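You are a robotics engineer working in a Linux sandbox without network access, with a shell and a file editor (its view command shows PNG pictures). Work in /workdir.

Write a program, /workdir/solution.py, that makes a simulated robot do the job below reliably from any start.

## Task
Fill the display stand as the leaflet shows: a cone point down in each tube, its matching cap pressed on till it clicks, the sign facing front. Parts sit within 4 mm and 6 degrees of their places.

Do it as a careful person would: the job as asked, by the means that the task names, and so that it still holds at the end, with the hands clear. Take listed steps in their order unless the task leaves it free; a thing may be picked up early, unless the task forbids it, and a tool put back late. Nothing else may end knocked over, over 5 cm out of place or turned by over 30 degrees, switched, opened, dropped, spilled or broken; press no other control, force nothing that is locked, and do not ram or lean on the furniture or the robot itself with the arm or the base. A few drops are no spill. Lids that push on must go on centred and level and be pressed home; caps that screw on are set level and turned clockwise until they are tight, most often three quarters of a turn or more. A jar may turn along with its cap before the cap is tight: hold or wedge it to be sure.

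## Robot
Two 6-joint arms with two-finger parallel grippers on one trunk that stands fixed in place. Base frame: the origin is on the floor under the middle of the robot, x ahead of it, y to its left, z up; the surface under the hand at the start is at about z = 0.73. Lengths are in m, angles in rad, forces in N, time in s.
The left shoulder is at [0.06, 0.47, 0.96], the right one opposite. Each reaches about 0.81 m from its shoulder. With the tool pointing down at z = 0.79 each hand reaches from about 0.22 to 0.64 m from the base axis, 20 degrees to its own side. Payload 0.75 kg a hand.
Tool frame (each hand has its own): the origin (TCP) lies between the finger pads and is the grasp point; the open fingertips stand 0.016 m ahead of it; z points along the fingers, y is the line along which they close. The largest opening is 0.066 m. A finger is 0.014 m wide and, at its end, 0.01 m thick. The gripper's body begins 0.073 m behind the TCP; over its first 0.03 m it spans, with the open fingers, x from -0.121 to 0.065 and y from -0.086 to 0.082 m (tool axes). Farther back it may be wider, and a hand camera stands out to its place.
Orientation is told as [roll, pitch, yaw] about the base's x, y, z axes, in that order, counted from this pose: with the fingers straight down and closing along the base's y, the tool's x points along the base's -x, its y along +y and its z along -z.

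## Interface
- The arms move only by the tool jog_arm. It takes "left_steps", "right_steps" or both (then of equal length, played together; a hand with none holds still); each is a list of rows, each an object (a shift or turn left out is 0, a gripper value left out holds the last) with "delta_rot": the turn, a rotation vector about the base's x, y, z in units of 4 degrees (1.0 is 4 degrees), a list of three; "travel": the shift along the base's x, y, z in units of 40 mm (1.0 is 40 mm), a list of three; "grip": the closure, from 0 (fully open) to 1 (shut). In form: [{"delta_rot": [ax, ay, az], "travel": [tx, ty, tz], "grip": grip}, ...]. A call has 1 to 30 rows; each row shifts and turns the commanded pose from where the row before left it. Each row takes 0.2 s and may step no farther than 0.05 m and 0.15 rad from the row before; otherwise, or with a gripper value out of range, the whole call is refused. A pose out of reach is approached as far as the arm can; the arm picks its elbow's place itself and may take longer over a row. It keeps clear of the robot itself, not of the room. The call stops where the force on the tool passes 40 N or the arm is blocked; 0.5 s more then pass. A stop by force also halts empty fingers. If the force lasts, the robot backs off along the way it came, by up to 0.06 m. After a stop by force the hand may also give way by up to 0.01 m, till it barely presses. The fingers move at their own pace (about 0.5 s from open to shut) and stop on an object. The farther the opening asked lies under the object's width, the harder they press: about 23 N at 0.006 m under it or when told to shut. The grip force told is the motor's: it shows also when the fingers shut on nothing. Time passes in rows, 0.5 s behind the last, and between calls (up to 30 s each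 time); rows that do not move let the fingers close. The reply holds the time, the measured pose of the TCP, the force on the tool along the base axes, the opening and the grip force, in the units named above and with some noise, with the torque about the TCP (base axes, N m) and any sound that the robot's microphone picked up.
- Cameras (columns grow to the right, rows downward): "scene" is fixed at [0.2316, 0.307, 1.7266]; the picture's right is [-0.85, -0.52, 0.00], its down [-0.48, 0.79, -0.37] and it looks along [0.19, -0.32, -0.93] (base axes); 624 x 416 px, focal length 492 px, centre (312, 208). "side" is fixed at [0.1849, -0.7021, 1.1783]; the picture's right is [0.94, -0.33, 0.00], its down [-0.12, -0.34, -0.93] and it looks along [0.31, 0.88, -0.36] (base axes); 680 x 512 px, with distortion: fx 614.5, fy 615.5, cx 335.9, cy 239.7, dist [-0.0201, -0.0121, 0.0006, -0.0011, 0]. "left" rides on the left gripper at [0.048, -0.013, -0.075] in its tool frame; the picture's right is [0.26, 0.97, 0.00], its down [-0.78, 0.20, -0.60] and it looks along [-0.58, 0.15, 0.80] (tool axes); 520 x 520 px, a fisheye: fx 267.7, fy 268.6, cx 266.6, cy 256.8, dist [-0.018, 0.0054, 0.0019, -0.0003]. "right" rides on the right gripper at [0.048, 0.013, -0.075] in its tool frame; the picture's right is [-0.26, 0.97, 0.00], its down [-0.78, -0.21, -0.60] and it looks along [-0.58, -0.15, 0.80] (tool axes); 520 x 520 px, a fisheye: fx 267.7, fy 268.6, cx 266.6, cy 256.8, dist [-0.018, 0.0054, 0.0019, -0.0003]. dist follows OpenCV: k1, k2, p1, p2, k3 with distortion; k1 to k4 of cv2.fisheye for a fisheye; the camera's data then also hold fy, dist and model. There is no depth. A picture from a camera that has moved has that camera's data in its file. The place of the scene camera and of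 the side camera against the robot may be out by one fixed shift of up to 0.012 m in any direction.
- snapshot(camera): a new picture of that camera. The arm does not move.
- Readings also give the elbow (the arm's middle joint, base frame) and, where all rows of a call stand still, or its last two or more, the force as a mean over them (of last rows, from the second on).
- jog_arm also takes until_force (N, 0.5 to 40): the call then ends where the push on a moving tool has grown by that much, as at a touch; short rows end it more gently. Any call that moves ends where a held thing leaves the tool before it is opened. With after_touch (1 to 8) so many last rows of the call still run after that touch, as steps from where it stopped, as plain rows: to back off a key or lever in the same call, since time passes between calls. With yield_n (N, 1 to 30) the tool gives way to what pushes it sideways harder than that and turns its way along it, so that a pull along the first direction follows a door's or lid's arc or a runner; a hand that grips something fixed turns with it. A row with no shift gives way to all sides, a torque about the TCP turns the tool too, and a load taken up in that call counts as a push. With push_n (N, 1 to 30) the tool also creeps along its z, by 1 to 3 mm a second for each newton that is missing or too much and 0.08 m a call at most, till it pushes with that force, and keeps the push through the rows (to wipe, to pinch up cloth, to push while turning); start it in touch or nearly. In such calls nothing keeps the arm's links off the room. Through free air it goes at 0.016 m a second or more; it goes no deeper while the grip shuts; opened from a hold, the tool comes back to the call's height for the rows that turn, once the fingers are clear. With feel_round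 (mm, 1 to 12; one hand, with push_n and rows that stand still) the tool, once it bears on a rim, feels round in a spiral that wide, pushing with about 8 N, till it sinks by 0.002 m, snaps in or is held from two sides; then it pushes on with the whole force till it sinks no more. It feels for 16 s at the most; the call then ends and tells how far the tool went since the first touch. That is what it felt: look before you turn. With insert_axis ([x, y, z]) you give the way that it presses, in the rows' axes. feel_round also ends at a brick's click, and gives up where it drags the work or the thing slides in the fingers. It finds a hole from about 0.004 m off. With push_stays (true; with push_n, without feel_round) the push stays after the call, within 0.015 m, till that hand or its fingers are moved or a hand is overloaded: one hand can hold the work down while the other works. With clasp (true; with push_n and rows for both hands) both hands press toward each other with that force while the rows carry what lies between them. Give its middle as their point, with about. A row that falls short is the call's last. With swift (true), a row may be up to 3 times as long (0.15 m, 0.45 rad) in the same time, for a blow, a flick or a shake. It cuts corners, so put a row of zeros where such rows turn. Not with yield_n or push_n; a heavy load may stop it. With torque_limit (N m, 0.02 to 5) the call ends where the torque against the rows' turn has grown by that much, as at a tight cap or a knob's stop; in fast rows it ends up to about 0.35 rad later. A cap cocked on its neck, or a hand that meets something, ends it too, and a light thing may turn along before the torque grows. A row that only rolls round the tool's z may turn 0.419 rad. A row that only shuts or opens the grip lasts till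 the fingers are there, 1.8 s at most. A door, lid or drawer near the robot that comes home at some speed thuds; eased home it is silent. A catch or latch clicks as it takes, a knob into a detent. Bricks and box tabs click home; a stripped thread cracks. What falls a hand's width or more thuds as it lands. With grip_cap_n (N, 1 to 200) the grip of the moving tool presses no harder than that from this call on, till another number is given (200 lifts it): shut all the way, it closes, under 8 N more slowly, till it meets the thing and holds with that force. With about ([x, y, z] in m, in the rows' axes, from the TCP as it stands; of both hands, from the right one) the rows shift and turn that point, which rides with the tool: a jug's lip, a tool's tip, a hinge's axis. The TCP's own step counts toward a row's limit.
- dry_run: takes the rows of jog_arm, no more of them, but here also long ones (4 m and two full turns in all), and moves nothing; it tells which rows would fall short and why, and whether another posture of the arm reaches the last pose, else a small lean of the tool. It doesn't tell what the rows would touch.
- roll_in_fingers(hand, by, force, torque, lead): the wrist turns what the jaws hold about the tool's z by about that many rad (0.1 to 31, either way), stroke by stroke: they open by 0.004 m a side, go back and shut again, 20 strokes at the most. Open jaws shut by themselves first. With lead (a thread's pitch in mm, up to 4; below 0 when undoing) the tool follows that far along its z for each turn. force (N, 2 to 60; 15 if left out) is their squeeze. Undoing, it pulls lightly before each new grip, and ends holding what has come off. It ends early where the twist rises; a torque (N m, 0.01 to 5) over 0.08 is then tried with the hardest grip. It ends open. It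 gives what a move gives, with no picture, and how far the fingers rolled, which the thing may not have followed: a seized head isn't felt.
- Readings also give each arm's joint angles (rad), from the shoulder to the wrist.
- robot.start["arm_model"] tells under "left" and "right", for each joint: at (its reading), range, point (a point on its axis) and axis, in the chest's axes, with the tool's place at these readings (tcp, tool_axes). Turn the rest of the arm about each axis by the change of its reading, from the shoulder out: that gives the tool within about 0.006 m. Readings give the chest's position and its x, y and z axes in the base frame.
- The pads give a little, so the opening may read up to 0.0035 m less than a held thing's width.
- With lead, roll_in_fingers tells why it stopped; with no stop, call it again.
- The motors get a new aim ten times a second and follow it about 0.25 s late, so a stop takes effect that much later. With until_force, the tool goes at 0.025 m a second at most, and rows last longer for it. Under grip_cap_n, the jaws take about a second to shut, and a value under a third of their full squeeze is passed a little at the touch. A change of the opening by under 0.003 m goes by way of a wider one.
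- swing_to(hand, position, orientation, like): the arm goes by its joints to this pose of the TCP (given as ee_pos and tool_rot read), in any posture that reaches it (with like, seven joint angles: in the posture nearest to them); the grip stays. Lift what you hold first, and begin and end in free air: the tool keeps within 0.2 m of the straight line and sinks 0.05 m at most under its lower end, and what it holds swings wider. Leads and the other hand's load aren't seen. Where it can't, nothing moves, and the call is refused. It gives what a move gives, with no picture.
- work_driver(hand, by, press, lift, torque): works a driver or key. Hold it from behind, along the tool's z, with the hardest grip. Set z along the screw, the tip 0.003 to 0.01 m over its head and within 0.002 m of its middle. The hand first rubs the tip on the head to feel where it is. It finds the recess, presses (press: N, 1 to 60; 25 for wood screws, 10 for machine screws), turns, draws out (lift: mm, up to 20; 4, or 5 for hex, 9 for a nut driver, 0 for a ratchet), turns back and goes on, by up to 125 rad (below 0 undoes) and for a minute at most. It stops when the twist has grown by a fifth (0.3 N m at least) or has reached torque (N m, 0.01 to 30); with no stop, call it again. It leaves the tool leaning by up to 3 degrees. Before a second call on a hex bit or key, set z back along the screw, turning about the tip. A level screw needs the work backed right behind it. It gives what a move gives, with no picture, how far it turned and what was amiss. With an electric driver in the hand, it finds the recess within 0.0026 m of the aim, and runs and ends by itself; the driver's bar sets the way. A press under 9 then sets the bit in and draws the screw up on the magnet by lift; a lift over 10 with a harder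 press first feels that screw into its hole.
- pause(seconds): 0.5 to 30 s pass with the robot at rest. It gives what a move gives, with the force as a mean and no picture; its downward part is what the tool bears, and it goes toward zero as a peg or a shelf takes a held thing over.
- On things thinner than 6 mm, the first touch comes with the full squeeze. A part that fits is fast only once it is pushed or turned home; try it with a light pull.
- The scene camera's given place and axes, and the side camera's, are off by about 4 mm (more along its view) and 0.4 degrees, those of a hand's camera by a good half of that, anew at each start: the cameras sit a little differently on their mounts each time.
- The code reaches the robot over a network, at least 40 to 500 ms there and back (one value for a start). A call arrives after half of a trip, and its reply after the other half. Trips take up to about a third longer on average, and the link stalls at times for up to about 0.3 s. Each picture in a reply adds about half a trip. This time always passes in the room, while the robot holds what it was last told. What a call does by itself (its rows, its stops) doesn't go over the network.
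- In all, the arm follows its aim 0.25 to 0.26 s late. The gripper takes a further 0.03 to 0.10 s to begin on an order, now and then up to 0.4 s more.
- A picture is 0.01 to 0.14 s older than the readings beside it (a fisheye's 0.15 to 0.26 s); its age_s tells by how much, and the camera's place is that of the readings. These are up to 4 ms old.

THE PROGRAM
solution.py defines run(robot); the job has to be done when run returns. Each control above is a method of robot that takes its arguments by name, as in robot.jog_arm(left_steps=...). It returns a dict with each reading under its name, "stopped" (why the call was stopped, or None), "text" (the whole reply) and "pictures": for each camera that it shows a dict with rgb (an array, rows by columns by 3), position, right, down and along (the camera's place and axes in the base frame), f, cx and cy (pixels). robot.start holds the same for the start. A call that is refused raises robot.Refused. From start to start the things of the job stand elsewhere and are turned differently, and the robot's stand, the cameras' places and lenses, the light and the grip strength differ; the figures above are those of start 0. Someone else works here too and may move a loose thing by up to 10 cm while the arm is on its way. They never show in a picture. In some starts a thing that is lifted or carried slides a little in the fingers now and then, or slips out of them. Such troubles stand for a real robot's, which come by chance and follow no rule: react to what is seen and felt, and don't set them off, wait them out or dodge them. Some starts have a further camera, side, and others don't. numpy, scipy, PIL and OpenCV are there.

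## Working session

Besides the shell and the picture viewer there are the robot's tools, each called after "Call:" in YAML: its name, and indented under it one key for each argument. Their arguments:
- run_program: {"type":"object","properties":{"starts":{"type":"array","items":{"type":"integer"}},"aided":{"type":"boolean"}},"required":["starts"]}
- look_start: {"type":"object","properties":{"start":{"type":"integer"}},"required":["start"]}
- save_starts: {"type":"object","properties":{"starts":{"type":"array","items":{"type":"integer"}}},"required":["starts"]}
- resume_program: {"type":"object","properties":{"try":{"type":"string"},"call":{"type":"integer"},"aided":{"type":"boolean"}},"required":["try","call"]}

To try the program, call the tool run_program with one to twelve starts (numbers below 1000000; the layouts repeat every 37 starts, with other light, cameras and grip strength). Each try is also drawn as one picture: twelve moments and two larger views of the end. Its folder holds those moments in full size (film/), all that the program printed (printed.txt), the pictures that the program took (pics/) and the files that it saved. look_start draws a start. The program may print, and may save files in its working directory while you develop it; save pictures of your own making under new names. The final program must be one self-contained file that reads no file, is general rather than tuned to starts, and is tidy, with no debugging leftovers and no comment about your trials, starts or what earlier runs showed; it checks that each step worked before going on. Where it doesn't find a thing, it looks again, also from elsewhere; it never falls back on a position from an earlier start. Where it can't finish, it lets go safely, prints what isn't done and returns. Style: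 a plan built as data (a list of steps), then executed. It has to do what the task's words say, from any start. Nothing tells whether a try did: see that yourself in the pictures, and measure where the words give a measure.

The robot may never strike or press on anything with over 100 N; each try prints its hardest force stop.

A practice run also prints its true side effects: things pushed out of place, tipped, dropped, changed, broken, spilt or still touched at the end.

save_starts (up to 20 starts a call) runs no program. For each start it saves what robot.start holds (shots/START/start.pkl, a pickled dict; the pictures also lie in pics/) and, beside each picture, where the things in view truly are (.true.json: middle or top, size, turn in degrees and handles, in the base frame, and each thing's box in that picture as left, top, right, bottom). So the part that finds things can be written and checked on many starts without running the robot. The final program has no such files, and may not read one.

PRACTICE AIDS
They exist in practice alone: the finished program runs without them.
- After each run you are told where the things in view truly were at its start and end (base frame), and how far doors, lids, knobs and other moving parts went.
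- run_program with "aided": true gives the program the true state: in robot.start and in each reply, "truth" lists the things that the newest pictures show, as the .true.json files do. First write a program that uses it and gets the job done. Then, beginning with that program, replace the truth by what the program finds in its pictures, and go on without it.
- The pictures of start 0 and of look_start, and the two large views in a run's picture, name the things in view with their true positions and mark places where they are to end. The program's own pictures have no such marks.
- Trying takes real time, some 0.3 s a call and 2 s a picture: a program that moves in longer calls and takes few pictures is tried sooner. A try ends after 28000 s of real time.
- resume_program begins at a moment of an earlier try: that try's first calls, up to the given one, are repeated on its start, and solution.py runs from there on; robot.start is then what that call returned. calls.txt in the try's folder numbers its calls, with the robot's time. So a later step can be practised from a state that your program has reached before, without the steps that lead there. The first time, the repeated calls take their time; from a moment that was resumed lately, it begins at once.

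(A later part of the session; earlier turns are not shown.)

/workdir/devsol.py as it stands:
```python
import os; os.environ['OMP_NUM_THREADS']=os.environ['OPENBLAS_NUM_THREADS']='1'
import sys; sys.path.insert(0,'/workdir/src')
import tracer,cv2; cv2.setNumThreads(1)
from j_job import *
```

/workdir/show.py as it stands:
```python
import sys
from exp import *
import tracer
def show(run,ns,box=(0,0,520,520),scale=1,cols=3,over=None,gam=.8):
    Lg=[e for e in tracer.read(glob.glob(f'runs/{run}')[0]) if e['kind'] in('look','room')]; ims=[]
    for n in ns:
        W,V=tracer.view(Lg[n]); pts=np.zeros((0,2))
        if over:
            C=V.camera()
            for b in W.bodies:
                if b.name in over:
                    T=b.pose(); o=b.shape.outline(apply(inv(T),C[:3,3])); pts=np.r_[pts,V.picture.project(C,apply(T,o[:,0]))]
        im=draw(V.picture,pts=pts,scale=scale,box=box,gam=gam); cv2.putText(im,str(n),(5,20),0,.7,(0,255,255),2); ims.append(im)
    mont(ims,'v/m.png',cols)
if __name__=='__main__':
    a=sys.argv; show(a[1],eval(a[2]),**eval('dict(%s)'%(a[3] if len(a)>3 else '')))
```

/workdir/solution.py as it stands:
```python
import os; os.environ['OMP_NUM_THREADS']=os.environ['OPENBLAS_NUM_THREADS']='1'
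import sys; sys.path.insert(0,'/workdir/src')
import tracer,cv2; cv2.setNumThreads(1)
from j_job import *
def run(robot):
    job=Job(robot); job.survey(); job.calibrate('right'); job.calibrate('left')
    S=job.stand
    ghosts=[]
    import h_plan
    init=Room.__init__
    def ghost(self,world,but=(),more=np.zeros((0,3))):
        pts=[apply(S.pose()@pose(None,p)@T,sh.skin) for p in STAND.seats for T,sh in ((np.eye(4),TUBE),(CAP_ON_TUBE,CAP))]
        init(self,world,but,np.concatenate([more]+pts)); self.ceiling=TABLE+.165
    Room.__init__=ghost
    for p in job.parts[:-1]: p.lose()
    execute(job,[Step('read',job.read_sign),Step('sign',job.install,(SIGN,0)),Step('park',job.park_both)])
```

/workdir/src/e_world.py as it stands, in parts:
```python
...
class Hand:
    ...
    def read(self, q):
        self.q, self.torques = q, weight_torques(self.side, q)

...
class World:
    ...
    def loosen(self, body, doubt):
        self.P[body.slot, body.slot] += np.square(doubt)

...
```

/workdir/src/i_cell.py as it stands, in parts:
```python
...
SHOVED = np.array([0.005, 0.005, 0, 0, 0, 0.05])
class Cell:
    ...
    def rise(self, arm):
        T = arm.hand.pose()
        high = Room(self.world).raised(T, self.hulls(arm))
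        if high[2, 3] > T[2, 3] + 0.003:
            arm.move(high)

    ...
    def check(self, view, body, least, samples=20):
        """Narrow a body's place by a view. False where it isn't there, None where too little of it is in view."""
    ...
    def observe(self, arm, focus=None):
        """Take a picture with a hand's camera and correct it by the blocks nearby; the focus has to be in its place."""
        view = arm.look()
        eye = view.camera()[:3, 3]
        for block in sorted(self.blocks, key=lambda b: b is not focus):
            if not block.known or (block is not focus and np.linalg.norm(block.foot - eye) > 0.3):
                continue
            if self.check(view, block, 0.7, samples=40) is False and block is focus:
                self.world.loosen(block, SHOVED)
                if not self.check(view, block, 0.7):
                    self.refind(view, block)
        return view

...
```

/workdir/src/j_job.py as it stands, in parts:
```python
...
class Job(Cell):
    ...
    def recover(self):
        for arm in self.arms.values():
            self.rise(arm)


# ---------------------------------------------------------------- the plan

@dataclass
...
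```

```bash
cd /workdir && python show.py 018_start21 "[26,29]" "scale=1.5,cols=2,over=['stand','sign']" && cp v/m.png v/a.png && python show.py 018_start10 "[16,17]" "scale=1.5,cols=2,over=['stand','sign']"
```

```text
(no output)
```

View /workdir/v/a.png

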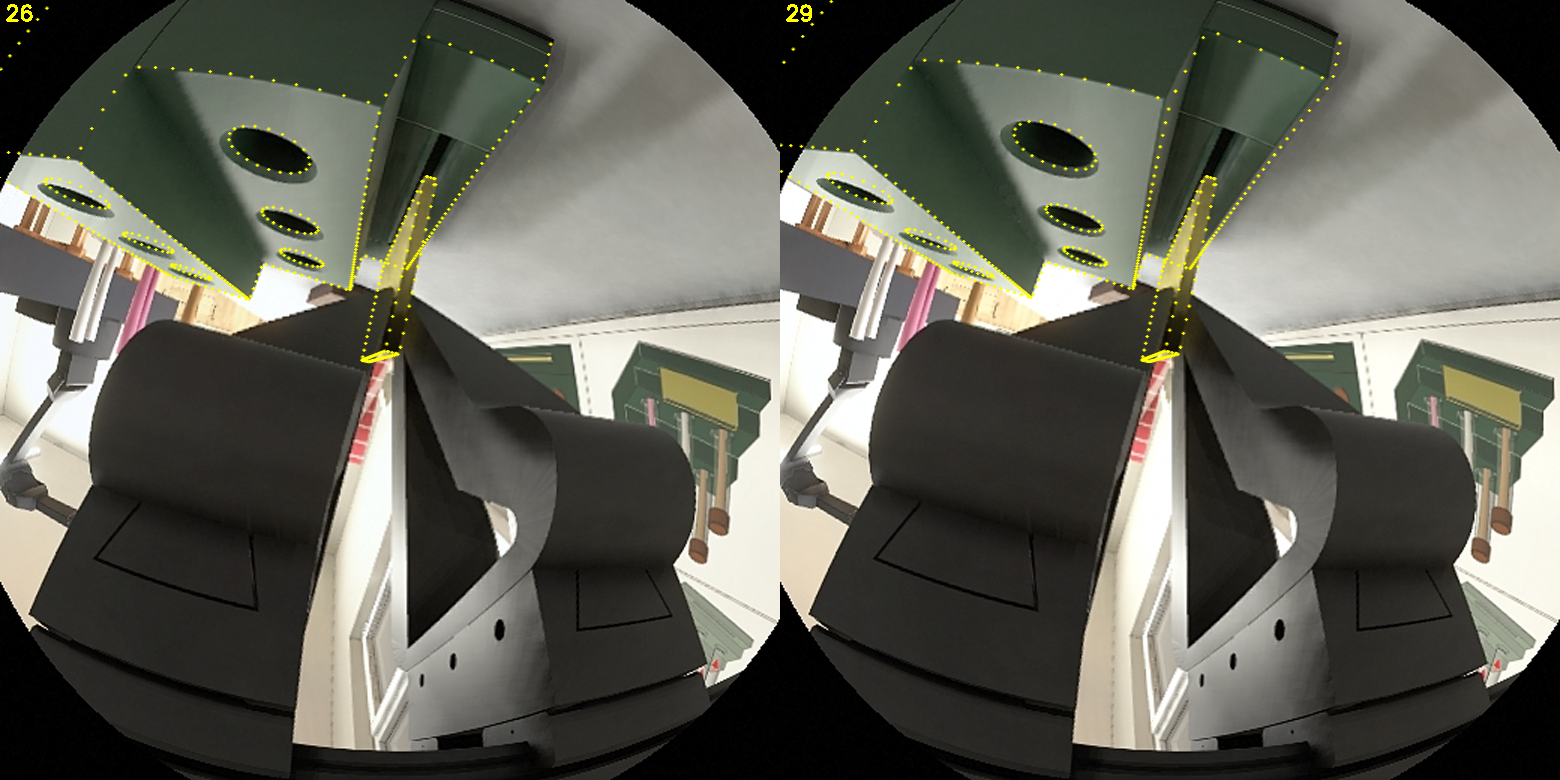

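View /workdir/runs/018_start10/film.png

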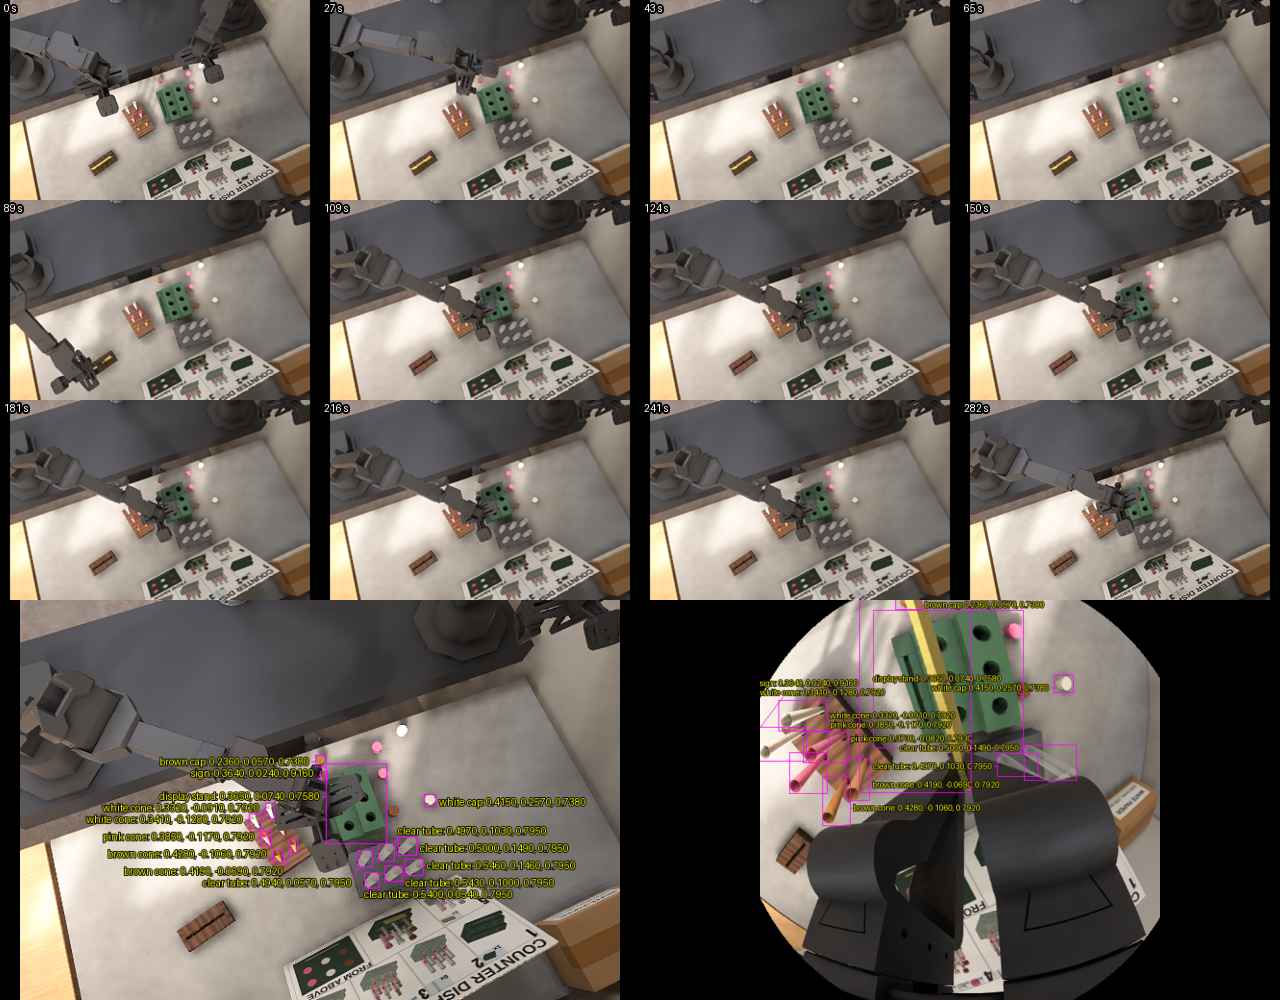

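```bash
cd /workdir && python - <<'E'
import re
p='src/i_cell.py'; s=open(p).read()
s=s.replace("""            if self.check(view, block, 0.7, samples=40) is False and block is focus:
                self.world.loosen(block, SHOVED)
                if not self.check(view, block, 0.7):""","""            if self.check(view, block, 0.6 if block is focus else 0.7, samples=40) is False and block is focus:
                self.world.loosen(block, SHOVED)
                if not self.check(view, block, 0.65):""")
open(p,'w').write(s)
p='src/j_job.py'; s=open(p).read()
s=s.replace("""        for arm in self.arms.values():
            self.rise(arm)
""","""        for arm in self.arms.values():
            try:
                self.rise(arm)
            except Trouble:
                pass
""")
open(p,'w').write(s)
E
cp devsol.py solution.py
```

```text
(no output)
```

Call:
run_program:
  starts: [100,101,102,103,104,105,106,107,108,109,110,111]

```text
start 100: the program ran to its end; ended at 789 s after 370 calls; force stops 0; side effects: none; picture: runs/019_start100/film.png
truly, at the start (base frame, m): display stand middle [0.444, 0.018, 0.758], turned -119.0 degrees; clear tube middle [0.483, 0.279, 0.795], turned -94.0 degrees; brown cone middle [0.459, -0.127, 0.792], turned -85.0 degrees; clear tube middle [0.48, 0.233, 0.795], turned -94.0 degrees; white cone middle [0.369, -0.135, 0.792], turned -85.0 degrees; clear tube middle [0.476, 0.187, 0.795], turned -94.0 degrees; pink cone middle [0.414, -0.131, 0.792], turned -85.0 degrees; clear tube middle [0.529, 0.275, 0.795], turned -94.0 degrees; brown cone middle [0.462, -0.165, 0.792], turned -85.0 degrees; clear tube middle [0.526, 0.23, 0.795], turned -94.0 degrees; white cone middle [0.373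, -0.173, 0.792], turned -85.0 degrees; clear tube middle [0.522, 0.184, 0.795], turned -94.0 degrees; pink cone middle [0.417, -0.169, 0.792], turned -85.0 degrees; sign middle [0.364, -0.358, 0.757], turned -76.0 degrees; brown cap middle [0.25, 0.085, 0.738], turned -77.0 degrees; white cap middle [0.261, 0.252, 0.738], turned -86.0 degrees
truly, at the end (base frame, m): display stand middle [0.444, 0.018, 0.758], turned -119.0 degrees; clear tube middle [0.455, 0.064, 0.797], turned -95.0 degrees; brown cone middle [0.497, 0.04, 0.816], turned -113.0 degrees; clear tube middle [0.497, 0.042, 0.816], turned -70.0 degrees; white cone middle [0.434, 0.024, 0.796], turned -123.0 degrees; clear tube middle [0.41, -0.016, 0.797], turned -97.0 degrees; pink cone middle [0.451, -0.041, 0.817], turned -84.0 degrees; clear tube middle [0.452, -0.04, 0.816], turned -94.0 degrees; brown cone middle [0.454, 0.064, 0.797], turned -124.0 degrees; clear tube middle [0.475, 0.001, 0.816], turned -155.0 degrees; white cone middle [0.475, 0.002, 0.816], turned -133.0 degrees; clear tube middle [0.433, 0.024, 0.797], turned -95.0 degrees; pink cone middle [0.41, -0.018, 0.797], turned -69.0 degrees; sign middle [0.401, 0.042, 0.757], turned -119.0 degrees; brown cap middle [0.497, 0.042, 0.873], turned 9.0 degrees; white cap middle [0.475, 0.001, 0.873], turned 0.0 degrees
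done

start 101: the program ran to its end; ended at 747 s after 379 calls; force stops 0; side effects: none; picture: runs/019_start101/film.png
truly, at the start (base frame, m): display stand middle [0.389, 0.126, 0.758], turned -136.0 degrees; clear tube middle [0.541, 0.34, 0.795], turned -82.0 degrees; brown cone middle [0.5, -0.032, 0.792], turned -84.0 degrees; clear tube middle [0.547, 0.294, 0.795], turned -82.0 degrees; white cone middle [0.41, -0.042, 0.792], turned -84.0 degrees; clear tube middle [0.553, 0.249, 0.795], turned -82.0 degrees; pink cone middle [0.455, -0.037, 0.792], turned -84.0 degrees; clear tube middle [0.586, 0.346, 0.795], turned -82.0 degrees; brown cone middle [0.504, -0.07, 0.792], turned -84.0 degrees; clear tube middle [0.593, 0.3, 0.795], turned -82.0 degrees; white cone middle [0.414, -0.08, 0.792], turned -84.0 degrees; clear tube middle [0.599, 0.255, 0.795], turned -82.0 degrees; pink cone middle [0.459, -0.075, 0.792], turned -84.0 degrees; sign middle [0.52, -0.18, 0.757], turned -85.0 degrees; brown cap middle [0.363, 0.273, 0.738], turned -101.0 degrees; white cap middle [0.486, 0.418, 0.738], turned -57.0 degrees
truly, at the end (base frame, m): display stand middle [0.389, 0.126, 0.758], turned -137.0 degrees; clear tube middle [0.414, 0.166, 0.797], turned -87.0 degrees; brown cone middle [0.414, 0.166, 0.796], turned 0.0 degrees; clear tube middle [0.348, 0.103, 0.797], turned -100.0 degrees; white cone middle [0.382, 0.134, 0.796], turned -47.0 degrees; clear tube middle [0.381, 0.135, 0.797], turned -112.0 degrees; pink cone middle [0.381, 0.067, 0.816], turned -77.0 degrees; clear tube middle [0.448, 0.131, 0.816], turned -89.0 degrees; brown cone middle [0.449, 0.132, 0.817], turned -29.0 degrees; clear tube middle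 [0.381, 0.068, 0.816], turned -100.0 degrees; white cone middle [0.413, 0.101, 0.817], turned -42.0 degrees; clear tube middle [0.414, 0.099, 0.816], turned -112.0 degrees; pink cone middle [0.349, 0.103, 0.796], turned -99.0 degrees; sign middle [0.357, 0.162, 0.757], turned -137.0 degrees; brown cap middle [0.448, 0.131, 0.873], turned -117.0 degrees; white cap middle [0.381, 0.135, 0.853], turned -98.0 degrees
done

start 102: the program ran to its end; ended at 719 s after 377 calls; force stops 0; side effects: none; picture: runs/019_start102/film.png
truly, at the start (base frame, m): display stand middle [0.439, 0.037, 0.758], turned -123.0 degrees; clear tube middle [0.579, 0.201, 0.795], turned -92.0 degrees; brown cone middle [0.552, -0.128, 0.792], turned -89.0 degrees; clear tube middle [0.577, 0.155, 0.795], turned -92.0 degrees; white cone middle [0.462, -0.129, 0.792], turned -89.0 degrees; clear tube middle [0.575, 0.109, 0.795], turned -92.0 degrees; pink cone middle [0.507, -0.128, 0.792], turned -89.0 degrees; clear tube middle [0.625, 0.199, 0.795], turned -92.0 degrees; brown cone middle [0.552, -0.166, 0.792], turned -89.0 degrees; clear tube middle [0.623, 0.153, 0.795], turned -92.0 degrees; white cone middle [0.463, -0.167, 0.792], turned -89.0 degrees; clear tube middle [0.621, 0.107, 0.795], turned -92.0 degrees; pink cone middle [0.508, -0.166, 0.792], turned -89.0 degrees; sign middle [0.388, -0.204, 0.757], turned -90.0 degrees; brown cap middle [0.349, 0.218, 0.738], turned -123.0 degrees; white cap middle [0.32, 0.268, 0.738], turned -79.0 degrees
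truly, at the end (base frame, m): display stand middle [0.439, 0.037, 0.758], turned -123.0 degrees; clear tube middle [0.404, 0.004, 0.797], turned -98.0 degrees; brown cone middle [0.495, 0.055, 0.816], turned -47.0 degrees; clear tube middle [0.429, 0.043, 0.797], turned -99.0 degrees; white cone middle [0.428, 0.044, 0.796], turned -111.0 degrees; clear tube middle [0.445, -0.021, 0.816], turned -111.0 degrees; pink cone middle [0.443, -0.021, 0.817], turned -83.0 degrees; clear tube middle [0.454, 0.081, 0.797], turned -122.0 degrees; brown cone middle [0.453, 0.082, 0.796], turned -107.0 degrees; clear tube middle [0.469, 0.017, 0.816], turned -124.0 degrees; white cone middle [0.471, 0.017, 0.816], turned -124.0 degrees; clear tube middle [0.494, 0.056, 0.816], turned -132.0 degrees; pink cone middle [0.403, 0.006, 0.797], turned -73.0 degrees; sign middle [0.398, 0.062, 0.757], turned -123.0 degrees; brown cap middle [0.494, 0.056, 0.873], turned -53.0 degrees; white cap middle [0.469, 0.017, 0.873], turned 1.0 degrees
stand a tube in hole 3: the stand is not where it was
done

start 103: the program ran to its end; ended at 872 s after 393 calls; force stops 0; side effects: none; picture: runs/019_start103/film.png
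truly, at the start (base frame, m): display stand middle [0.495, 0.02, 0.758], turned -95.0 degrees; clear tube middle [0.494, 0.292, 0.795], turned -81.0 degrees; brown cone middle [0.616, -0.143, 0.792], turned -75.0 degrees; clear tube middle [0.501, 0.247, 0.795], turned -81.0 degrees; white cone middle [0.529, -0.166, 0.792], turned -75.0 degrees; clear tube middle [0.508, 0.202, 0.795], turned -81.0 degrees; pink cone middle [0.572, -0.155, 0.792], turned -75.0 degrees; clear tube middle [0.539, 0.3, 0.795], turned -81.0 degrees; brown cone middle [0.625, -0.18, 0.792], turned -75.0 degrees; clear tube middle [0.546, 0.254, 0.795], turned -81.0 degrees; white cone middle [0.538, -0.203, 0.792], turned -75.0 degrees; clear tube middle [0.553, 0.209, 0.795], turned -81.0 degrees; pink cone middle [0.582, -0.192, 0.792], turned -75.0 degrees; sign middle [0.348, -0.256, 0.757], turned -125.0 degrees; brown cap middle [0.317, 0.139, 0.738], turned -114.0 degrees; white cap middle [0.423, 0.301, 0.738], turned -81.0 degrees
truly, at the end (base frame, m): display stand middle [0.497, 0.022, 0.758], turned -95.0 degrees; clear tube middle [0.481, -0.023, 0.797], turned -73.0 degrees; brown cone middle [0.488, 0.069, 0.796], turned -34.0 degrees; clear tube middle [0.488, 0.068, 0.797], turned -93.0 degrees; white cone middle [0.531, 0.019, 0.817], turned -22.0 degrees; clear tube middle [0.537, 0.064, 0.816], turned -57.0 degrees; pink cone middle [0.526, -0.028, 0.817], turned -85.0 degrees; clear tube middle [0.484, 0.022, 0.797], turned -95.0 degrees; brown cone middle [0.536, 0.063, 0.816], turned -80.0 degrees; clear tube middle [0.528, -0.028, 0.816], turned -36.0 degrees; white cone middle [0.483, 0.022, 0.796], turned -94.0 degrees; clear tube middle [0.533,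 0.018, 0.816], turned -131.0 degrees; pink cone middle [0.479, -0.023, 0.796], turned -87.0 degrees; sign middle [0.451, 0.028, 0.757], turned -95.0 degrees; brown cap middle [0.537, 0.064, 0.873], turned -42.0 degrees; white cap middle [0.484, 0.022, 0.853], turned -44.0 degrees
stand the sign in its slot: the sign won't stand upright
stand the sign in its slot: no part can be brought to its place
stand the sign in its slot: no part can be brought to its place
stand the sign in its slot: no part can be brought to its place

start 104: the program ran to its end; ended at 812 s after 404 calls; force stops 0; side effects: none; picture: runs/019_start104/film.png
truly, at the start (base frame, m): display stand middle [0.45, -0.014, 0.758], turned -120.0 degrees; clear tube middle [0.529, 0.297, 0.795], turned -89.0 degrees; brown cone middle [0.567, -0.151, 0.792], turned -89.0 degrees; clear tube middle [0.53, 0.251, 0.795], turned -89.0 degrees; white cone middle [0.477, -0.152, 0.792], turned -89.0 degrees; clear tube middle [0.531, 0.205, 0.795], turned -89.0 degrees; pink cone middle [0.522, -0.152, 0.792], turned -89.0 degrees; clear tube middle [0.575, 0.297, 0.795], turned -89.0 degrees; brown cone middle [0.567, -0.189, 0.792], turned -89.0 degrees; clear tube middle [0.576, 0.251, 0.795], turned -89.0 degrees; white cone middle [0.477, -0.19, 0.792], turned -89.0 degrees; clear tube middle [0.577, 0.206, 0.795], turned -89.0 degrees; pink cone middle [0.522, -0.19, 0.792], turned -89.0 degrees; sign middle [0.544, -0.31, 0.757], turned -123.0 degrees; brown cap middle [0.483, 0.135, 0.738], turned -86.0 degrees; white cap middle [0.349, 0.175, 0.738], turned 29.0 degrees
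truly, at the end (base frame, m): display stand middle [0.45, -0.014, 0.758], turned -120.0 degrees; clear tube middle [0.417, -0.047, 0.797], turned -86.0 degrees; brown cone middle [0.503, 0.008, 0.816], turned -61.0 degrees; clear tube middle [0.463, 0.032, 0.797], turned -84.0 degrees; white cone middle [0.479, -0.029, 0.817], turned -78.0 degrees; clear tube middle [0.457, -0.071, 0.816], turned -156.0 degrees; pink cone middle [0.456, -0.07, 0.817], turned -67.0 degrees; clear tube middle [0.44, -0.007, 0.797], turned -95.0 degrees; brown cone middle [0.462, 0.031, 0.796], turned -107.0 degrees; clear tube middle [0.505, 0.008, 0.816], turned -149.0 degrees; white cone middle [0.439, -0.006, 0.797], turned -85.0 degrees; clear tube middle [0.481, -0.031, 0.816], turned -169.0 degrees; pink cone middle [0.415, -0.047, 0.797], turned -89.0 degrees; sign middle [0.408, 0.011, 0.757], turned -120.0 degrees; brown cap middle [0.463, 0.032, 0.853], turned -86.0 degrees; white cap middle [0.44, -0.007, 0.853], turned -41.0 degrees
press a pink cap on tube 6: the pink cap catches on the rim
press a pink cap on tube 6: the pink cap catches on the rim
done

start 105: the program ran to its end; ended at 539 s after 257 calls; force stops 0; side effects: none; picture: runs/019_start105/film.png
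truly, at the start (base frame, m): display stand middle [0.454, 0.026, 0.758], turned 69.0 degrees; clear tube middle [0.543, 0.274, 0.795], turned -86.0 degrees; brown cone middle [0.456, -0.167, 0.792], turned -113.0 degrees; clear tube middle [0.546, 0.228, 0.795], turned -86.0 degrees; white cone middle [0.373, -0.132, 0.792], turned -113.0 degrees; clear tube middle [0.549, 0.182, 0.795], turned -86.0 degrees; pink cone middle [0.415, -0.15, 0.792], turned -113.0 degrees; clear tube middle [0.589, 0.277, 0.795], turned -86.0 degrees; brown cone middle [0.442, -0.202, 0.792], turned -113.0 degrees; clear tube middle [0.592, 0.231, 0.795], turned -86.0 degrees; white cone middle [0.359, -0.167, 0.792], turned -113.0 degrees; clear tube middle [0.595, 0.185, 0.795], turned -86.0 degrees; pink cone middle [0.4, -0.185, 0.792], turned -113.0 degrees; sign middle [0.452, -0.332, 0.757], turned -123.0 degrees; brown cap middle [0.368, 0.163, 0.738], turned 72.0 degrees; white cap middle [0.316, 0.182, 0.738], turned -71.0 degrees
truly, at the end (base frame, m): display stand middle [0.454, 0.026, 0.758], turned 69.0 degrees; clear tube middle [0.448, -0.022, 0.797], turned -99.0 degrees; brown cone middle [0.447, -0.022, 0.797], turned -127.0 degrees; clear tube middle [0.466, 0.021, 0.797], turned -87.0 degrees; white cone middle [0.465, 0.021, 0.796], turned -82.0 degrees; clear tube middle [0.482, 0.064, 0.797], turned -86.0 degrees; pink cone middle [0.436, 0.082, 0.816], turned -171.0 degrees; clear tube middle [0.404, -0.004, 0.817], turned -103.0 degrees; brown cone middle [0.405, -0.001, 0.817], turned -90.0 degrees; clear tube middle [0.42, 0.039, 0.817], turned -99.0 degrees; white cone middle [0.42, 0.038, 0.817], turned -148.0 degrees; clear tube middle [0.437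, 0.082, 0.817], turned -99.0 degrees; pink cone middle [0.48, 0.065, 0.797], turned -137.0 degrees; sign middle [0.452, -0.332, 0.757], turned -123.0 degrees; brown cap middle [0.368, 0.163, 0.738], turned 72.0 degrees; white cap middle [0.316, 0.182, 0.738], turned -71.0 degrees
stand a tube in hole 2: the stand is not where it was
put a brown cone in tube 4: the stand is not where it was
put a brown cone in tube 4: the stand is not where it was
put a brown cone in tube 4: the stand is not where it was
put a brown cone in tube 4: the stand is not where it was

start 106: the program ran to its end; ended at 871 s after 366 calls; force stops 0; side effects: none; picture: runs/019_start106/film.png
truly, at the start (base frame, m): display stand middle [0.437, 0.058, 0.758], turned 92.0 degrees; clear tube middle [0.432, 0.316, 0.795], turned -60.0 degrees; brown cone middle [0.409, -0.088, 0.792], turned -95.0 degrees; clear tube middle [0.455, 0.276, 0.795], turned -60.0 degrees; white cone middle [0.32, -0.08, 0.792], turned -95.0 degrees; clear tube middle [0.478, 0.237, 0.795], turned -60.0 degrees; pink cone middle [0.365, -0.084, 0.792], turned -95.0 degrees; clear tube middle [0.472, 0.339, 0.795], turned -60.0 degrees; brown cone middle [0.406, -0.126, 0.792], turned -95.0 degrees; clear tube middle [0.495, 0.299, 0.795], turned -60.0 degrees; white cone middle [0.316, -0.118, 0.792], turned -95.0 degrees; clear tube middle [0.518, 0.26, 0.795], turned -60.0 degrees; pink cone middle [0.361, -0.122, 0.792], turned -95.0 degrees; sign middle [0.37, -0.308, 0.757], turned -100.0 degrees; brown cap middle [0.273, 0.171, 0.738], turned -76.0 degrees; white cap middle [0.365, 0.312, 0.738], turned -107.0 degrees
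truly, at the end (base frame, m): display stand middle [0.437, 0.058, 0.758], turned 92.0 degrees; clear tube middle [0.403, 0.01, 0.816], turned -89.0 degrees; brown cone middle [0.452, 0.014, 0.796], turned -112.0 degrees; clear tube middle [0.4, 0.102, 0.816], turned -89.0 degrees; white cone middle [0.449, 0.056, 0.797], turned -77.0 degrees; clear tube middle [0.451, 0.012, 0.797], turned -88.0 degrees; pink cone middle [0.448, 0.103, 0.796], turned -87.0 degrees; clear tube middle [0.448, 0.104, 0.797], turned -88.0 degrees; brown cone middle [0.402, 0.009, 0.816], turned -64.0 degrees; clear tube middle [0.402, 0.056, 0.816], turned -100.0 degrees; white cone middle [0.402, 0.056, 0.816], turned -110.0 degrees; clear tube middle [0.45, 0.058, 0.797], turned -89.0 degrees; pink cone middle [0.4, 0.101, 0.816], turned -89.0 degrees; sign middle [0.486, 0.059, 0.757], turned 92.0 degrees; brown cap middle [0.403, 0.01, 0.873], turned -92.0 degrees; white cap middle [0.45, 0.058, 0.853], turned -159.0 degrees
done

start 107: the program ran to its end; ended at 598 s after 305 calls; force stops 0; side effects: none; picture: runs/019_start107/film.png
truly, at the start (base frame, m): display stand middle [0.364, 0.044, 0.758], turned -69.0 degrees; clear tube middle [0.463, 0.346, 0.795], turned -85.0 degrees; brown cone middle [0.446, -0.091, 0.792], turned -78.0 degrees; clear tube middle [0.467, 0.3, 0.795], turned -85.0 degrees; white cone middle [0.358, -0.11, 0.792], turned -78.0 degrees; clear tube middle [0.471, 0.254, 0.795], turned -85.0 degrees; pink cone middle [0.402, -0.1, 0.792], turned -78.0 degrees; clear tube middle [0.509, 0.35, 0.795], turned -85.0 degrees; brown cone middle [0.454, -0.128, 0.792], turned -78.0 degrees; clear tube middle [0.513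, 0.304, 0.795], turned -85.0 degrees; white cone middle [0.366, -0.147, 0.792], turned -78.0 degrees; clear tube middle [0.517, 0.258, 0.795], turned -85.0 degrees; pink cone middle [0.41, -0.138, 0.792], turned -78.0 degrees; sign middle [0.478, -0.256, 0.757], turned -58.0 degrees; brown cap middle [0.275, 0.18, 0.738], turned 167.0 degrees; white cap middle [0.271, 0.337, 0.738], turned -114.0 degrees
truly, at the end (base frame, m): display stand middle [0.364, 0.044, 0.758], turned -69.0 degrees; clear tube middle [0.37, -0.002, 0.797], turned -104.0 degrees; brown cone middle [0.334, 0.082, 0.797], turned -98.0 degrees; clear tube middle [0.353, 0.039, 0.797], turned -106.0 degrees; white cone middle [0.353, 0.04, 0.796], turned -94.0 degrees; clear tube middle [0.336, 0.083, 0.797], turned -129.0 degrees; pink cone middle [0.414, 0.014, 0.816], turned -45.0 degrees; clear tube middle [0.414, 0.014, 0.817], turned -105.0 degrees; brown cone middle [0.38, 0.099, 0.817], turned -17.0 degrees; clear tube middle [0.397, 0.057, 0.817], turned -93.0 degrees; white cone middle [0.396, 0.057, 0.816], turned -29.0 degrees; clear tube middle [0.381, 0.1, 0.817], turned -106.0 degrees; pink cone middle [0.368, -0.003, 0.797], turned -79.0 degrees; sign middle [0.478, -0.256, 0.757], turned -58.0 degrees; brown cap middle [0.274, 0.18, 0.738], turned 167.0 degrees; white cap middle [0.271, 0.337, 0.738], turned -114.0 degrees
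press a brown cap on tube 1: the jaws have missed the brown cap
press a brown cap on tube 1: the jaws have missed the brown cap
press a brown cap on tube 1: the jaws have missed the brown cap
press a brown cap on tube 1: the jaws have missed the brown cap

start 108: the program ran to its end; ended at 845 s after 431 calls; force stops 0; side effects: none; picture: runs/019_start108/film.png
truly, at the start (base frame, m): display stand middle [0.38, 0.075, 0.758], turned -120.0 degrees; clear tube middle [0.449, 0.388, 0.795], turned -83.0 degrees; brown cone middle [0.416, -0.068, 0.792], turned -89.0 degrees; clear tube middle [0.454, 0.343, 0.795], turned -83.0 degrees; white cone middle [0.326, -0.07, 0.792], turned -89.0 degrees; clear tube middle [0.46, 0.297, 0.795], turned -83.0 degrees; pink cone middle [0.371, -0.069, 0.792], turned -89.0 degrees; clear tube middle [0.494, 0.394, 0.795], turned -83.0 degrees; brown cone middle [0.417, -0.106, 0.792], turned -89.0 degrees; clear tube middle [0.5, 0.348, 0.795], turned -83.0 degrees; white cone middle [0.327, -0.108, 0.792], turned -89.0 degrees; clear tube middle [0.506, 0.303, 0.795], turned -83.0 degrees; pink cone middle [0.372, -0.107, 0.792], turned -89.0 degrees; sign middle [0.406, -0.209, 0.757], turned -121.0 degrees; brown cap middle [0.208, 0.212, 0.738], turned -113.0 degrees; white cap middle [0.389, 0.31, 0.738], turned -89.0 degrees
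truly, at the end (base frame, m): display stand middle [0.38, 0.075, 0.758], turned -120.0 degrees; clear tube middle [0.347, 0.041, 0.797], turned -105.0 degrees; brown cone middle [0.432, 0.098, 0.817], turned -98.0 degrees; clear tube middle [0.37, 0.081, 0.797], turned -120.0 degrees; white cone middle [0.369, 0.083, 0.797], turned -93.0 degrees; clear tube middle [0.393, 0.121, 0.797], turned -96.0 degrees; pink cone middle [0.345, 0.04, 0.797], turned -96.0 degrees; clear tube middle [0.412, 0.056, 0.816], turned -115.0 degrees; brown cone middle [0.391, 0.122, 0.797], turned -129.0 degrees; clear tube middle [0.434, 0.098, 0.816], turned -96.0 degrees; white cone middle [0.411, 0.056, 0.816], turned -105.0 degrees; clear tube middle [0.389, 0.017, 0.816], turned -97.0 degrees; pink cone middle [0.389, 0.017, 0.816], turned -85.0 degrees; sign middle [0.339, 0.1, 0.757], turned -120.0 degrees; brown cap middle [0.434, 0.098, 0.873], turned 7.0 degrees; white cap middle [0.37, 0.081, 0.853], turned -136.0 degrees
press a white cap on tube 5: the cap has not clicked
press a white cap on tube 5: the white cap catches on the rim
press a white cap on tube 5: the cap has not clicked
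done

start 109: the program crashed; ended at 571 s after 291 calls; force stops 0; side effects: none; picture: runs/019_start109/film.png
truly, at the start (base frame, m): display stand middle [0.455, 0.039, 0.758], turned -4.0 degrees; clear tube middle [0.601, 0.302, 0.795], turned -77.0 degrees; brown cone middle [0.54, -0.091, 0.792], turned -89.0 degrees; clear tube middle [0.611, 0.257, 0.795], turned -77.0 degrees; white cone middle [0.45, -0.093, 0.792], turned -89.0 degrees; clear tube middle [0.621, 0.212, 0.795], turned -77.0 degrees; pink cone middle [0.495, -0.092, 0.792], turned -89.0 degrees; clear tube middle [0.646, 0.312, 0.795], turned -77.0 degrees; brown cone middle [0.541, -0.129, 0.792], turned -89.0 degrees; clear tube middle [0.656, 0.267, 0.795], turned -77.0 degrees; white cone middle [0.451, -0.131, 0.792], turned -89.0 degrees; clear tube middle [0.666, 0.222, 0.795], turned -77.0 degrees; pink cone middle [0.496, -0.13, 0.792], turned -89.0 degrees; sign middle [0.485, -0.305, 0.757], turned -101.0 degrees; brown cap middle [0.521, 0.245, 0.738], turned -84.0 degrees; white cap middle [0.534, 0.29, 0.738], turned -69.0 degrees
truly, at the end (base frame, m): display stand middle [0.455, 0.039, 0.758], turned -4.0 degrees; clear tube middle [0.5, 0.024, 0.797], turned -130.0 degrees; brown cone middle [0.501, 0.124, 0.735], turned -104.0 degrees; clear tube middle [0.454, 0.026, 0.797], turned -99.0 degrees; white cone middle [0.453, 0.025, 0.796], turned -111.0 degrees; clear tube middle [0.503, 0.071, 0.817], turned -87.0 degrees; pink cone middle [0.502, 0.072, 0.816], turned -136.0 degrees; clear tube middle [0.408, 0.03, 0.797], turned -121.0 degrees; brown cone middle [0.408, 0.027, 0.797], turned -73.0 degrees; clear tube middle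 [0.457, 0.075, 0.817], turned -124.0 degrees; white cone middle [0.46, 0.075, 0.817], turned -128.0 degrees; clear tube middle [0.411, 0.078, 0.817], turned -122.0 degrees; pink cone middle [0.5, 0.023, 0.796], turned -126.0 degrees; sign middle [0.485, -0.305, 0.757], turned -101.0 degrees; brown cap middle [0.521, 0.245, 0.738], turned -84.0 degrees; white cap middle [0.534, 0.29, 0.738], turned -69.0 degrees
stand a tube in hole 3: the tube catches on the rim
stand a tube in hole 3: the tube catches on the rim
put a brown cone in tube 1: the cone is not in its place
Traceback (most recent call last):
  File "/workdir/src/j_job.py", line 344, in run
    if execute(job, opening_steps(job)) and execute(job, filling_steps(job)):
                                            ~~~~~~~^^^^^^^^^^^^^^^^^^^^^^^^^
  File "/workdir/src/j_job.py", line 331, in execute
    step.action(*step.args)
    ~~~~~~~~~~~^^^^^^^^^^^^
  File "/workdir/src/j_job.py", line 287, in install
    {TUBE: self.set_tube, CONE: self.set_cone, CAP: self.set_cap, SIGN: self.set_sign}[shape](seat)
    ~~~~~~~~~~~~~~~~~~~~~~~~~~~~~~~~~~~~~~~~~~~~~~~~~~~~~~~~~~~~~~~~~~~~~~~~~~~~~~~~~~~~~~~~~^^^^^^
  File "/workdir/src/j_job.py", line 211, in set_cone
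    carry = self.bring(self.fetch(CONE, self.colours[seat], tube, places), tube, places)
                       ~~~~~~~~~~^^^^^^^^^^^^^^^^^^^^^^^^^^^^^^^^^^^^^^^^
  File "/workdir/src/j_job.py", line 54, in fetch
    self.seek(loose, any)
    ~~~~~~~~~^^^^^^^^^^^^
  File "/workdir/src/i_cell.py", line 135, in seek
    find(view, body)
    ~~~~^^^^^^^^^^^^
  File "/workdir/src/f_find.py", line 145, in find
    for score, T in search(view, *marks(body), area):
                                  ~~~~~^^^^^^
  File "/workdir/src/f_find.py", line 126, in marks
    return shape.top_edges, shape.patches, np.arange(0, 2 * np.pi / shape.symmetry, np.pi / 36)
           ^^^^^^^^^^^^^^^
AttributeError: 'Rod' object has no attribute 'top_edges'

start 110: the program ran to its end; ended at 806 s after 393 calls; force stops 0; side effects: none; picture: runs/019_start110/film.png
truly, at the start (base frame, m): display stand middle [0.48, 0.086, 0.758], turned 35.0 degrees; clear tube middle [0.511, 0.335, 0.795], turned -63.0 degrees; brown cone middle [0.401, -0.06, 0.792], turned -66.0 degrees; clear tube middle [0.532, 0.294, 0.795], turned -63.0 degrees; white cone middle [0.319, -0.097, 0.792], turned -66.0 degrees; clear tube middle [0.553, 0.253, 0.795], turned -63.0 degrees; pink cone middle [0.36, -0.079, 0.792], turned -66.0 degrees; clear tube middle [0.552, 0.356, 0.795], turned -63.0 degrees; brown cone middle [0.416, -0.095, 0.792], turned -66.0 degrees; clear tube middle [0.573, 0.315, 0.795], turned -63.0 degrees; white cone middle [0.334, -0.132, 0.792], turned -66.0 degrees; clear tube middle [0.594, 0.275, 0.795], turned -63.0 degrees; pink cone middle [0.375, -0.113, 0.792], turned -66.0 degrees; sign middle [0.528, -0.179, 0.757], turned -97.0 degrees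; brown cap middle [0.297, 0.134, 0.738], turned 151.0 degrees; white cap middle [0.292, 0.325, 0.738], turned -105.0 degrees
truly, at the end (base frame, m): display stand middle [0.481, 0.087, 0.758], turned 36.0 degrees; clear tube middle [0.451, 0.049, 0.797], turned -96.0 degrees; brown cone middle [0.453, 0.049, 0.796], turned -57.0 degrees; clear tube middle [0.46, 0.116, 0.816], turned -95.0 degrees; white cone middle [0.489, 0.078, 0.796], turned -35.0 degrees; clear tube middle [0.525, 0.105, 0.797], turned -72.0 degrees; pink cone middle [0.526, 0.105, 0.796], turned -42.0 degrees; clear tube middle [0.497, 0.143, 0.816], turned -84.0 degrees; brown cone middle [0.421, 0.088, 0.817], turned -9.0 degrees; clear tube middle [0.422, 0.089, 0.816], turned -95.0 degrees; white cone middle [0.459, 0.116, 0.816], turned -67.0 degrees; clear tube middle [0.489, 0.077, 0.797], turned -70.0 degrees; pink cone middle [0.497, 0.141, 0.816], turned -54.0 degrees; sign middle [0.51, 0.048, 0.757], turned 36.0 degrees; brown cap middle [0.451, 0.049, 0.853], turned -150.0 degrees; white cap middle [0.46, 0.116, 0.873], turned -120.0 degrees
done

start 111: the program ran to its end; ended at 819 s after 366 calls; force stops 0; side effects: none; picture: runs/019_start111/film.png
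truly, at the start (base frame, m): display stand middle [0.431, 0.054, 0.758], turned -172.0 degrees; clear tube middle [0.58, 0.376, 0.795], turned -113.0 degrees; brown cone middle [0.45, -0.069, 0.792], turned -61.0 degrees; clear tube middle [0.562, 0.333, 0.795], turned -113.0 degrees; white cone middle [0.371, -0.112, 0.792], turned -61.0 degrees; clear tube middle [0.545, 0.291, 0.795], turned -113.0 degrees; pink cone middle [0.411, -0.09, 0.792], turned -61.0 degrees; clear tube middle [0.622, 0.358, 0.795], turned -113.0 degrees; brown cone middle [0.468, -0.102, 0.792], turned -61.0 degrees; clear tube middle [0.605, 0.316, 0.795], turned -113.0 degrees; white cone middle [0.389, -0.145, 0.792], turned -61.0 degrees; clear tube middle [0.587, 0.273, 0.795], turned -113.0 degrees; pink cone middle [0.429, -0.124, 0.792], turned -61.0 degrees; sign middle [0.624, -0.186, 0.757], turned -123.0 degrees; brown cap middle [0.483, 0.157, 0.738], turned 143.0 degrees; white cap middle [0.47, 0.37, 0.738], turned -109.0 degrees
truly, at the end (base frame, m): display stand middle [0.431, 0.054, 0.758], turned -172.0 degrees; clear tube middle [0.385, 0.059, 0.797], turned -147.0 degrees; brown cone middle [0.481, 0.024, 0.817], turned -29.0 degrees; clear tube middle [0.429, 0.066, 0.797], turned -172.0 degrees; white cone middle [0.428, 0.065, 0.796], turned 1.0 degrees; clear tube middle [0.475, 0.073, 0.797], turned -173.0 degrees; pink cone middle [0.384, 0.06, 0.796], turned 8.0 degrees; clear tube middle [0.392, 0.012, 0.816], turned -159.0 degrees; brown cone middle [0.474, 0.073, 0.796], turned -114.0 degrees; clear tube middle [0.437, 0.018, 0.816], turned 175.0 degrees; white cone middle [0.437, 0.02, 0.817], turned -86.0 degrees; clear tube middle [0.482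, 0.025, 0.816], turned -160.0 degrees; pink cone middle [0.392, 0.013, 0.816], turned -51.0 degrees; sign middle [0.425, 0.102, 0.757], turned -172.0 degrees; brown cap middle [0.475, 0.073, 0.853], turned 150.0 degrees; white cap middle [0.429, 0.066, 0.853], turned -137.0 degrees
done
```

```bash
cd /workdir; for s in 100 101 102 103 104 105 106 107 108 109 110 111; do echo "== $s: $(grep -c 'SLID' runs/019_start$s/log.txt) slid; heard: $(grep heard runs/019_start$s/log.txt | grep -v snap | sort | uniq -c | tr '\n' ' ')"; grep SLID runs/019_start$s/log.txt | awk '{gsub(/\[/,"");gsub(/\]/,""); if (($2^2+$3^2+$4^2)>9 || $6^2>6400) print}' | cut -c1-70 | head -8; done
```

```text
== 100: 5 slid; heard: 
    SLID -2. -2. -6. 15. -4. -8. cone 0.86/59 s0.2 x 0.1 0.0 -0.0 -1.1
    SLID   0.  -0.   6.  -1. -14.   0. cone 0.95/60 s0.5 x 0.2 -0.1 -0
    SLID  -4.  -1.  -1.   6. -24.  -2. cone 1.00/57 s0.3 x 0.2 -0.1 -0
== 101: 8 slid; heard: 
    SLID  3. -0. -2.  2. 29. -1. tube 0.91/58 s0.1 x -0.0 -0.0 0.0 0.1
    SLID  -7.  -0. -12.   3.  52.  -3. cone 0.95/64 s0.3 x 0.2 0.0 0.0
    SLID   2.   1.  11.  -6. -44.   6. cone 0.93/61 s0.2 x 0.2 0.0 -0.
    SLID  1. -0. -0.  3. 84.  0. brown cap 1.00/24 s0.2 x 0.0 -0.0 0.0
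== 102: 13 slid; heard: 
    SLID  3. -0. -2.  3. 34. -2. tube 0.93/59 s0.0 x -0.0 -0.0 0.0 -0.
    SLID  3.  0. -1. -2. 18.  2. tube 0.83/60 s0.3 x -0.1 -0.1 0.0 0.9
    SLID  0. -0. -5.  2. 35. -2. tube 0.80/60 s0.2 x 0.1 0.0 -0.0 -0.6
    SLID   2.  -0.  -1.   2. 187.  -0. pink cap 0.94/31 s0.2 x -0.0 -0
== 103: 12 slid; heard: 
    SLID  1.  0.  6.  0. 37. -0. tube 0.66/61 s0.8 x 0.6 0.1 -0.4 -0.1
    SLID -3. -0. -8.  6. 35. -5. tube 0.76/66 s0.6 x 0.4 0.1 -0.1 -1.3
    SLID  7. -0. -5.  1. 79. -0. tube 0.74/61 s0.2 x 0.2 0.0 -0.0 -0.2
    SLID  -1.  -3.  -5.  21.  25. -14. cone 0.84/58 s1.8 x 1.3 -0.1 -0
    SLID -2. -0.  3.  2. -7. -1. cone 0.97/60 s0.3 x 0.2 -0.1 -0.1 0.4
== 104: 11 slid; heard: 
    SLID  3.  0. -1. -1. 29.  0. tube 0.93/56 s0.0 x 0.0 -0.0 -0.0 0.2
    SLID   1.   0.   3.   1. -14.  -1. tube 0.83/59 s0.3 x 0.1 0.1 -0.
    SLID   1.   0.  -1.  -0. 116.   2. pink cap 0.96/28 s0.2 x -0.1 0.
    SLID  1.  1. -3. -7. 83.  8. pink cap 0.93/28 s0.7 x -0.3 0.2 0.0 
== 105: 10 slid; heard: 
    SLID -1.  0.  3. -1. 19.  1. tube 0.90/59 s0.5 x 0.4 0.1 -0.1 -0.4
    SLID -1. -0.  3.  3. 12. -1. tube 0.79/58 s0.3 x 0.2 0.1 -0.1 -0.6
    SLID  0. -0. -8.  3. 28. -1. tube 0.80/59 s0.3 x 0.1 0.1 -0.2 -0.8
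    SLID  7.  0. -4.  1. 81. -0. tube 0.82/60 s0.3 x 0.3 0.0 -0.0 -0.0
    SLID  7.  0.  2. -4. 14.  2. tube 0.84/58 s0.1 x 0.1 -0.0 -0.1 0.4
    SLID  -8.   2.   3. -19. -75.   7. cone 0.93/56 s0.3 x -0.0 -0.1 0
    SLID  -5.  -0.  -1.   5. -47.  -0. cone 0.93/55 s0.3 x -0.1 0.1 0.
== 106: 6 slid; heard: 
    SLID  -3.   1.  -2. -15. -42.   7. cone 0.86/57 s0.2 x -0.0 -0.0 0
    SLID  -3.  -2.   2.  13. -18.  -5. cone 0.96/56 s0.2 x 0.2 -0.0 -0
== 107: 5 slid; heard: 
    SLID  -3.  -2.  -1.  15. -24.  -7. cone 0.98/55 s1.3 x 0.6 -0.2 -0
    SLID  -0.  -0.  -1.   1. 104.  -0. white cap 0.92/26 s0.3 x 0.0 -0
== 108: 9 slid; heard:       1    heard pop stopped None 
    SLID  -5.  -2.  -1.  10. -24.  -4. cone 1.00/57 s0.7 x 0.3 -0.2 -0
== 109: 18 slid; heard: 
    SLID -1.  1.  4. -2. 27.  1. tube 0.90/60 s0.6 x 0.4 0.1 -0.1 -0.8
    SLID  6.  0. -4. -3. 55.  2. tube 0.85/60 s0.4 x 0.3 -0.1 0.0 1.1 
    SLID  1. -0. -3.  1. 35. -0. tube 0.83/65 s0.2 x 0.0 -0.1 -0.0 0.6
    SLID  4. -1. -2.  2. 27. -1. tube 0.83/59 s0.2 x -0.1 -0.0 0.1 0.2
    SLID -2.  0. -6. -6.  3.  4. cone 0.90/52 s0.3 x 0.0 -0.1 -0.0 1.4
    SLID   0.  -1.   7.   5. -15.  -3. cone 0.89/53 s0.3 x 0.2 -0.1 -0
    SLID  5. -2. -4. 10. 64. -6. cone 0.90/52 s0.5 x 0.3 -0.1 -0.1 0.3
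    SLID  -3.  -1.   2.   4. -42.  -4. cone 0.81/53 s0.2 x -0.1 0.0 0.
== 110: 4 slid; heard: 
== 111: 5 slid; heard: 
```

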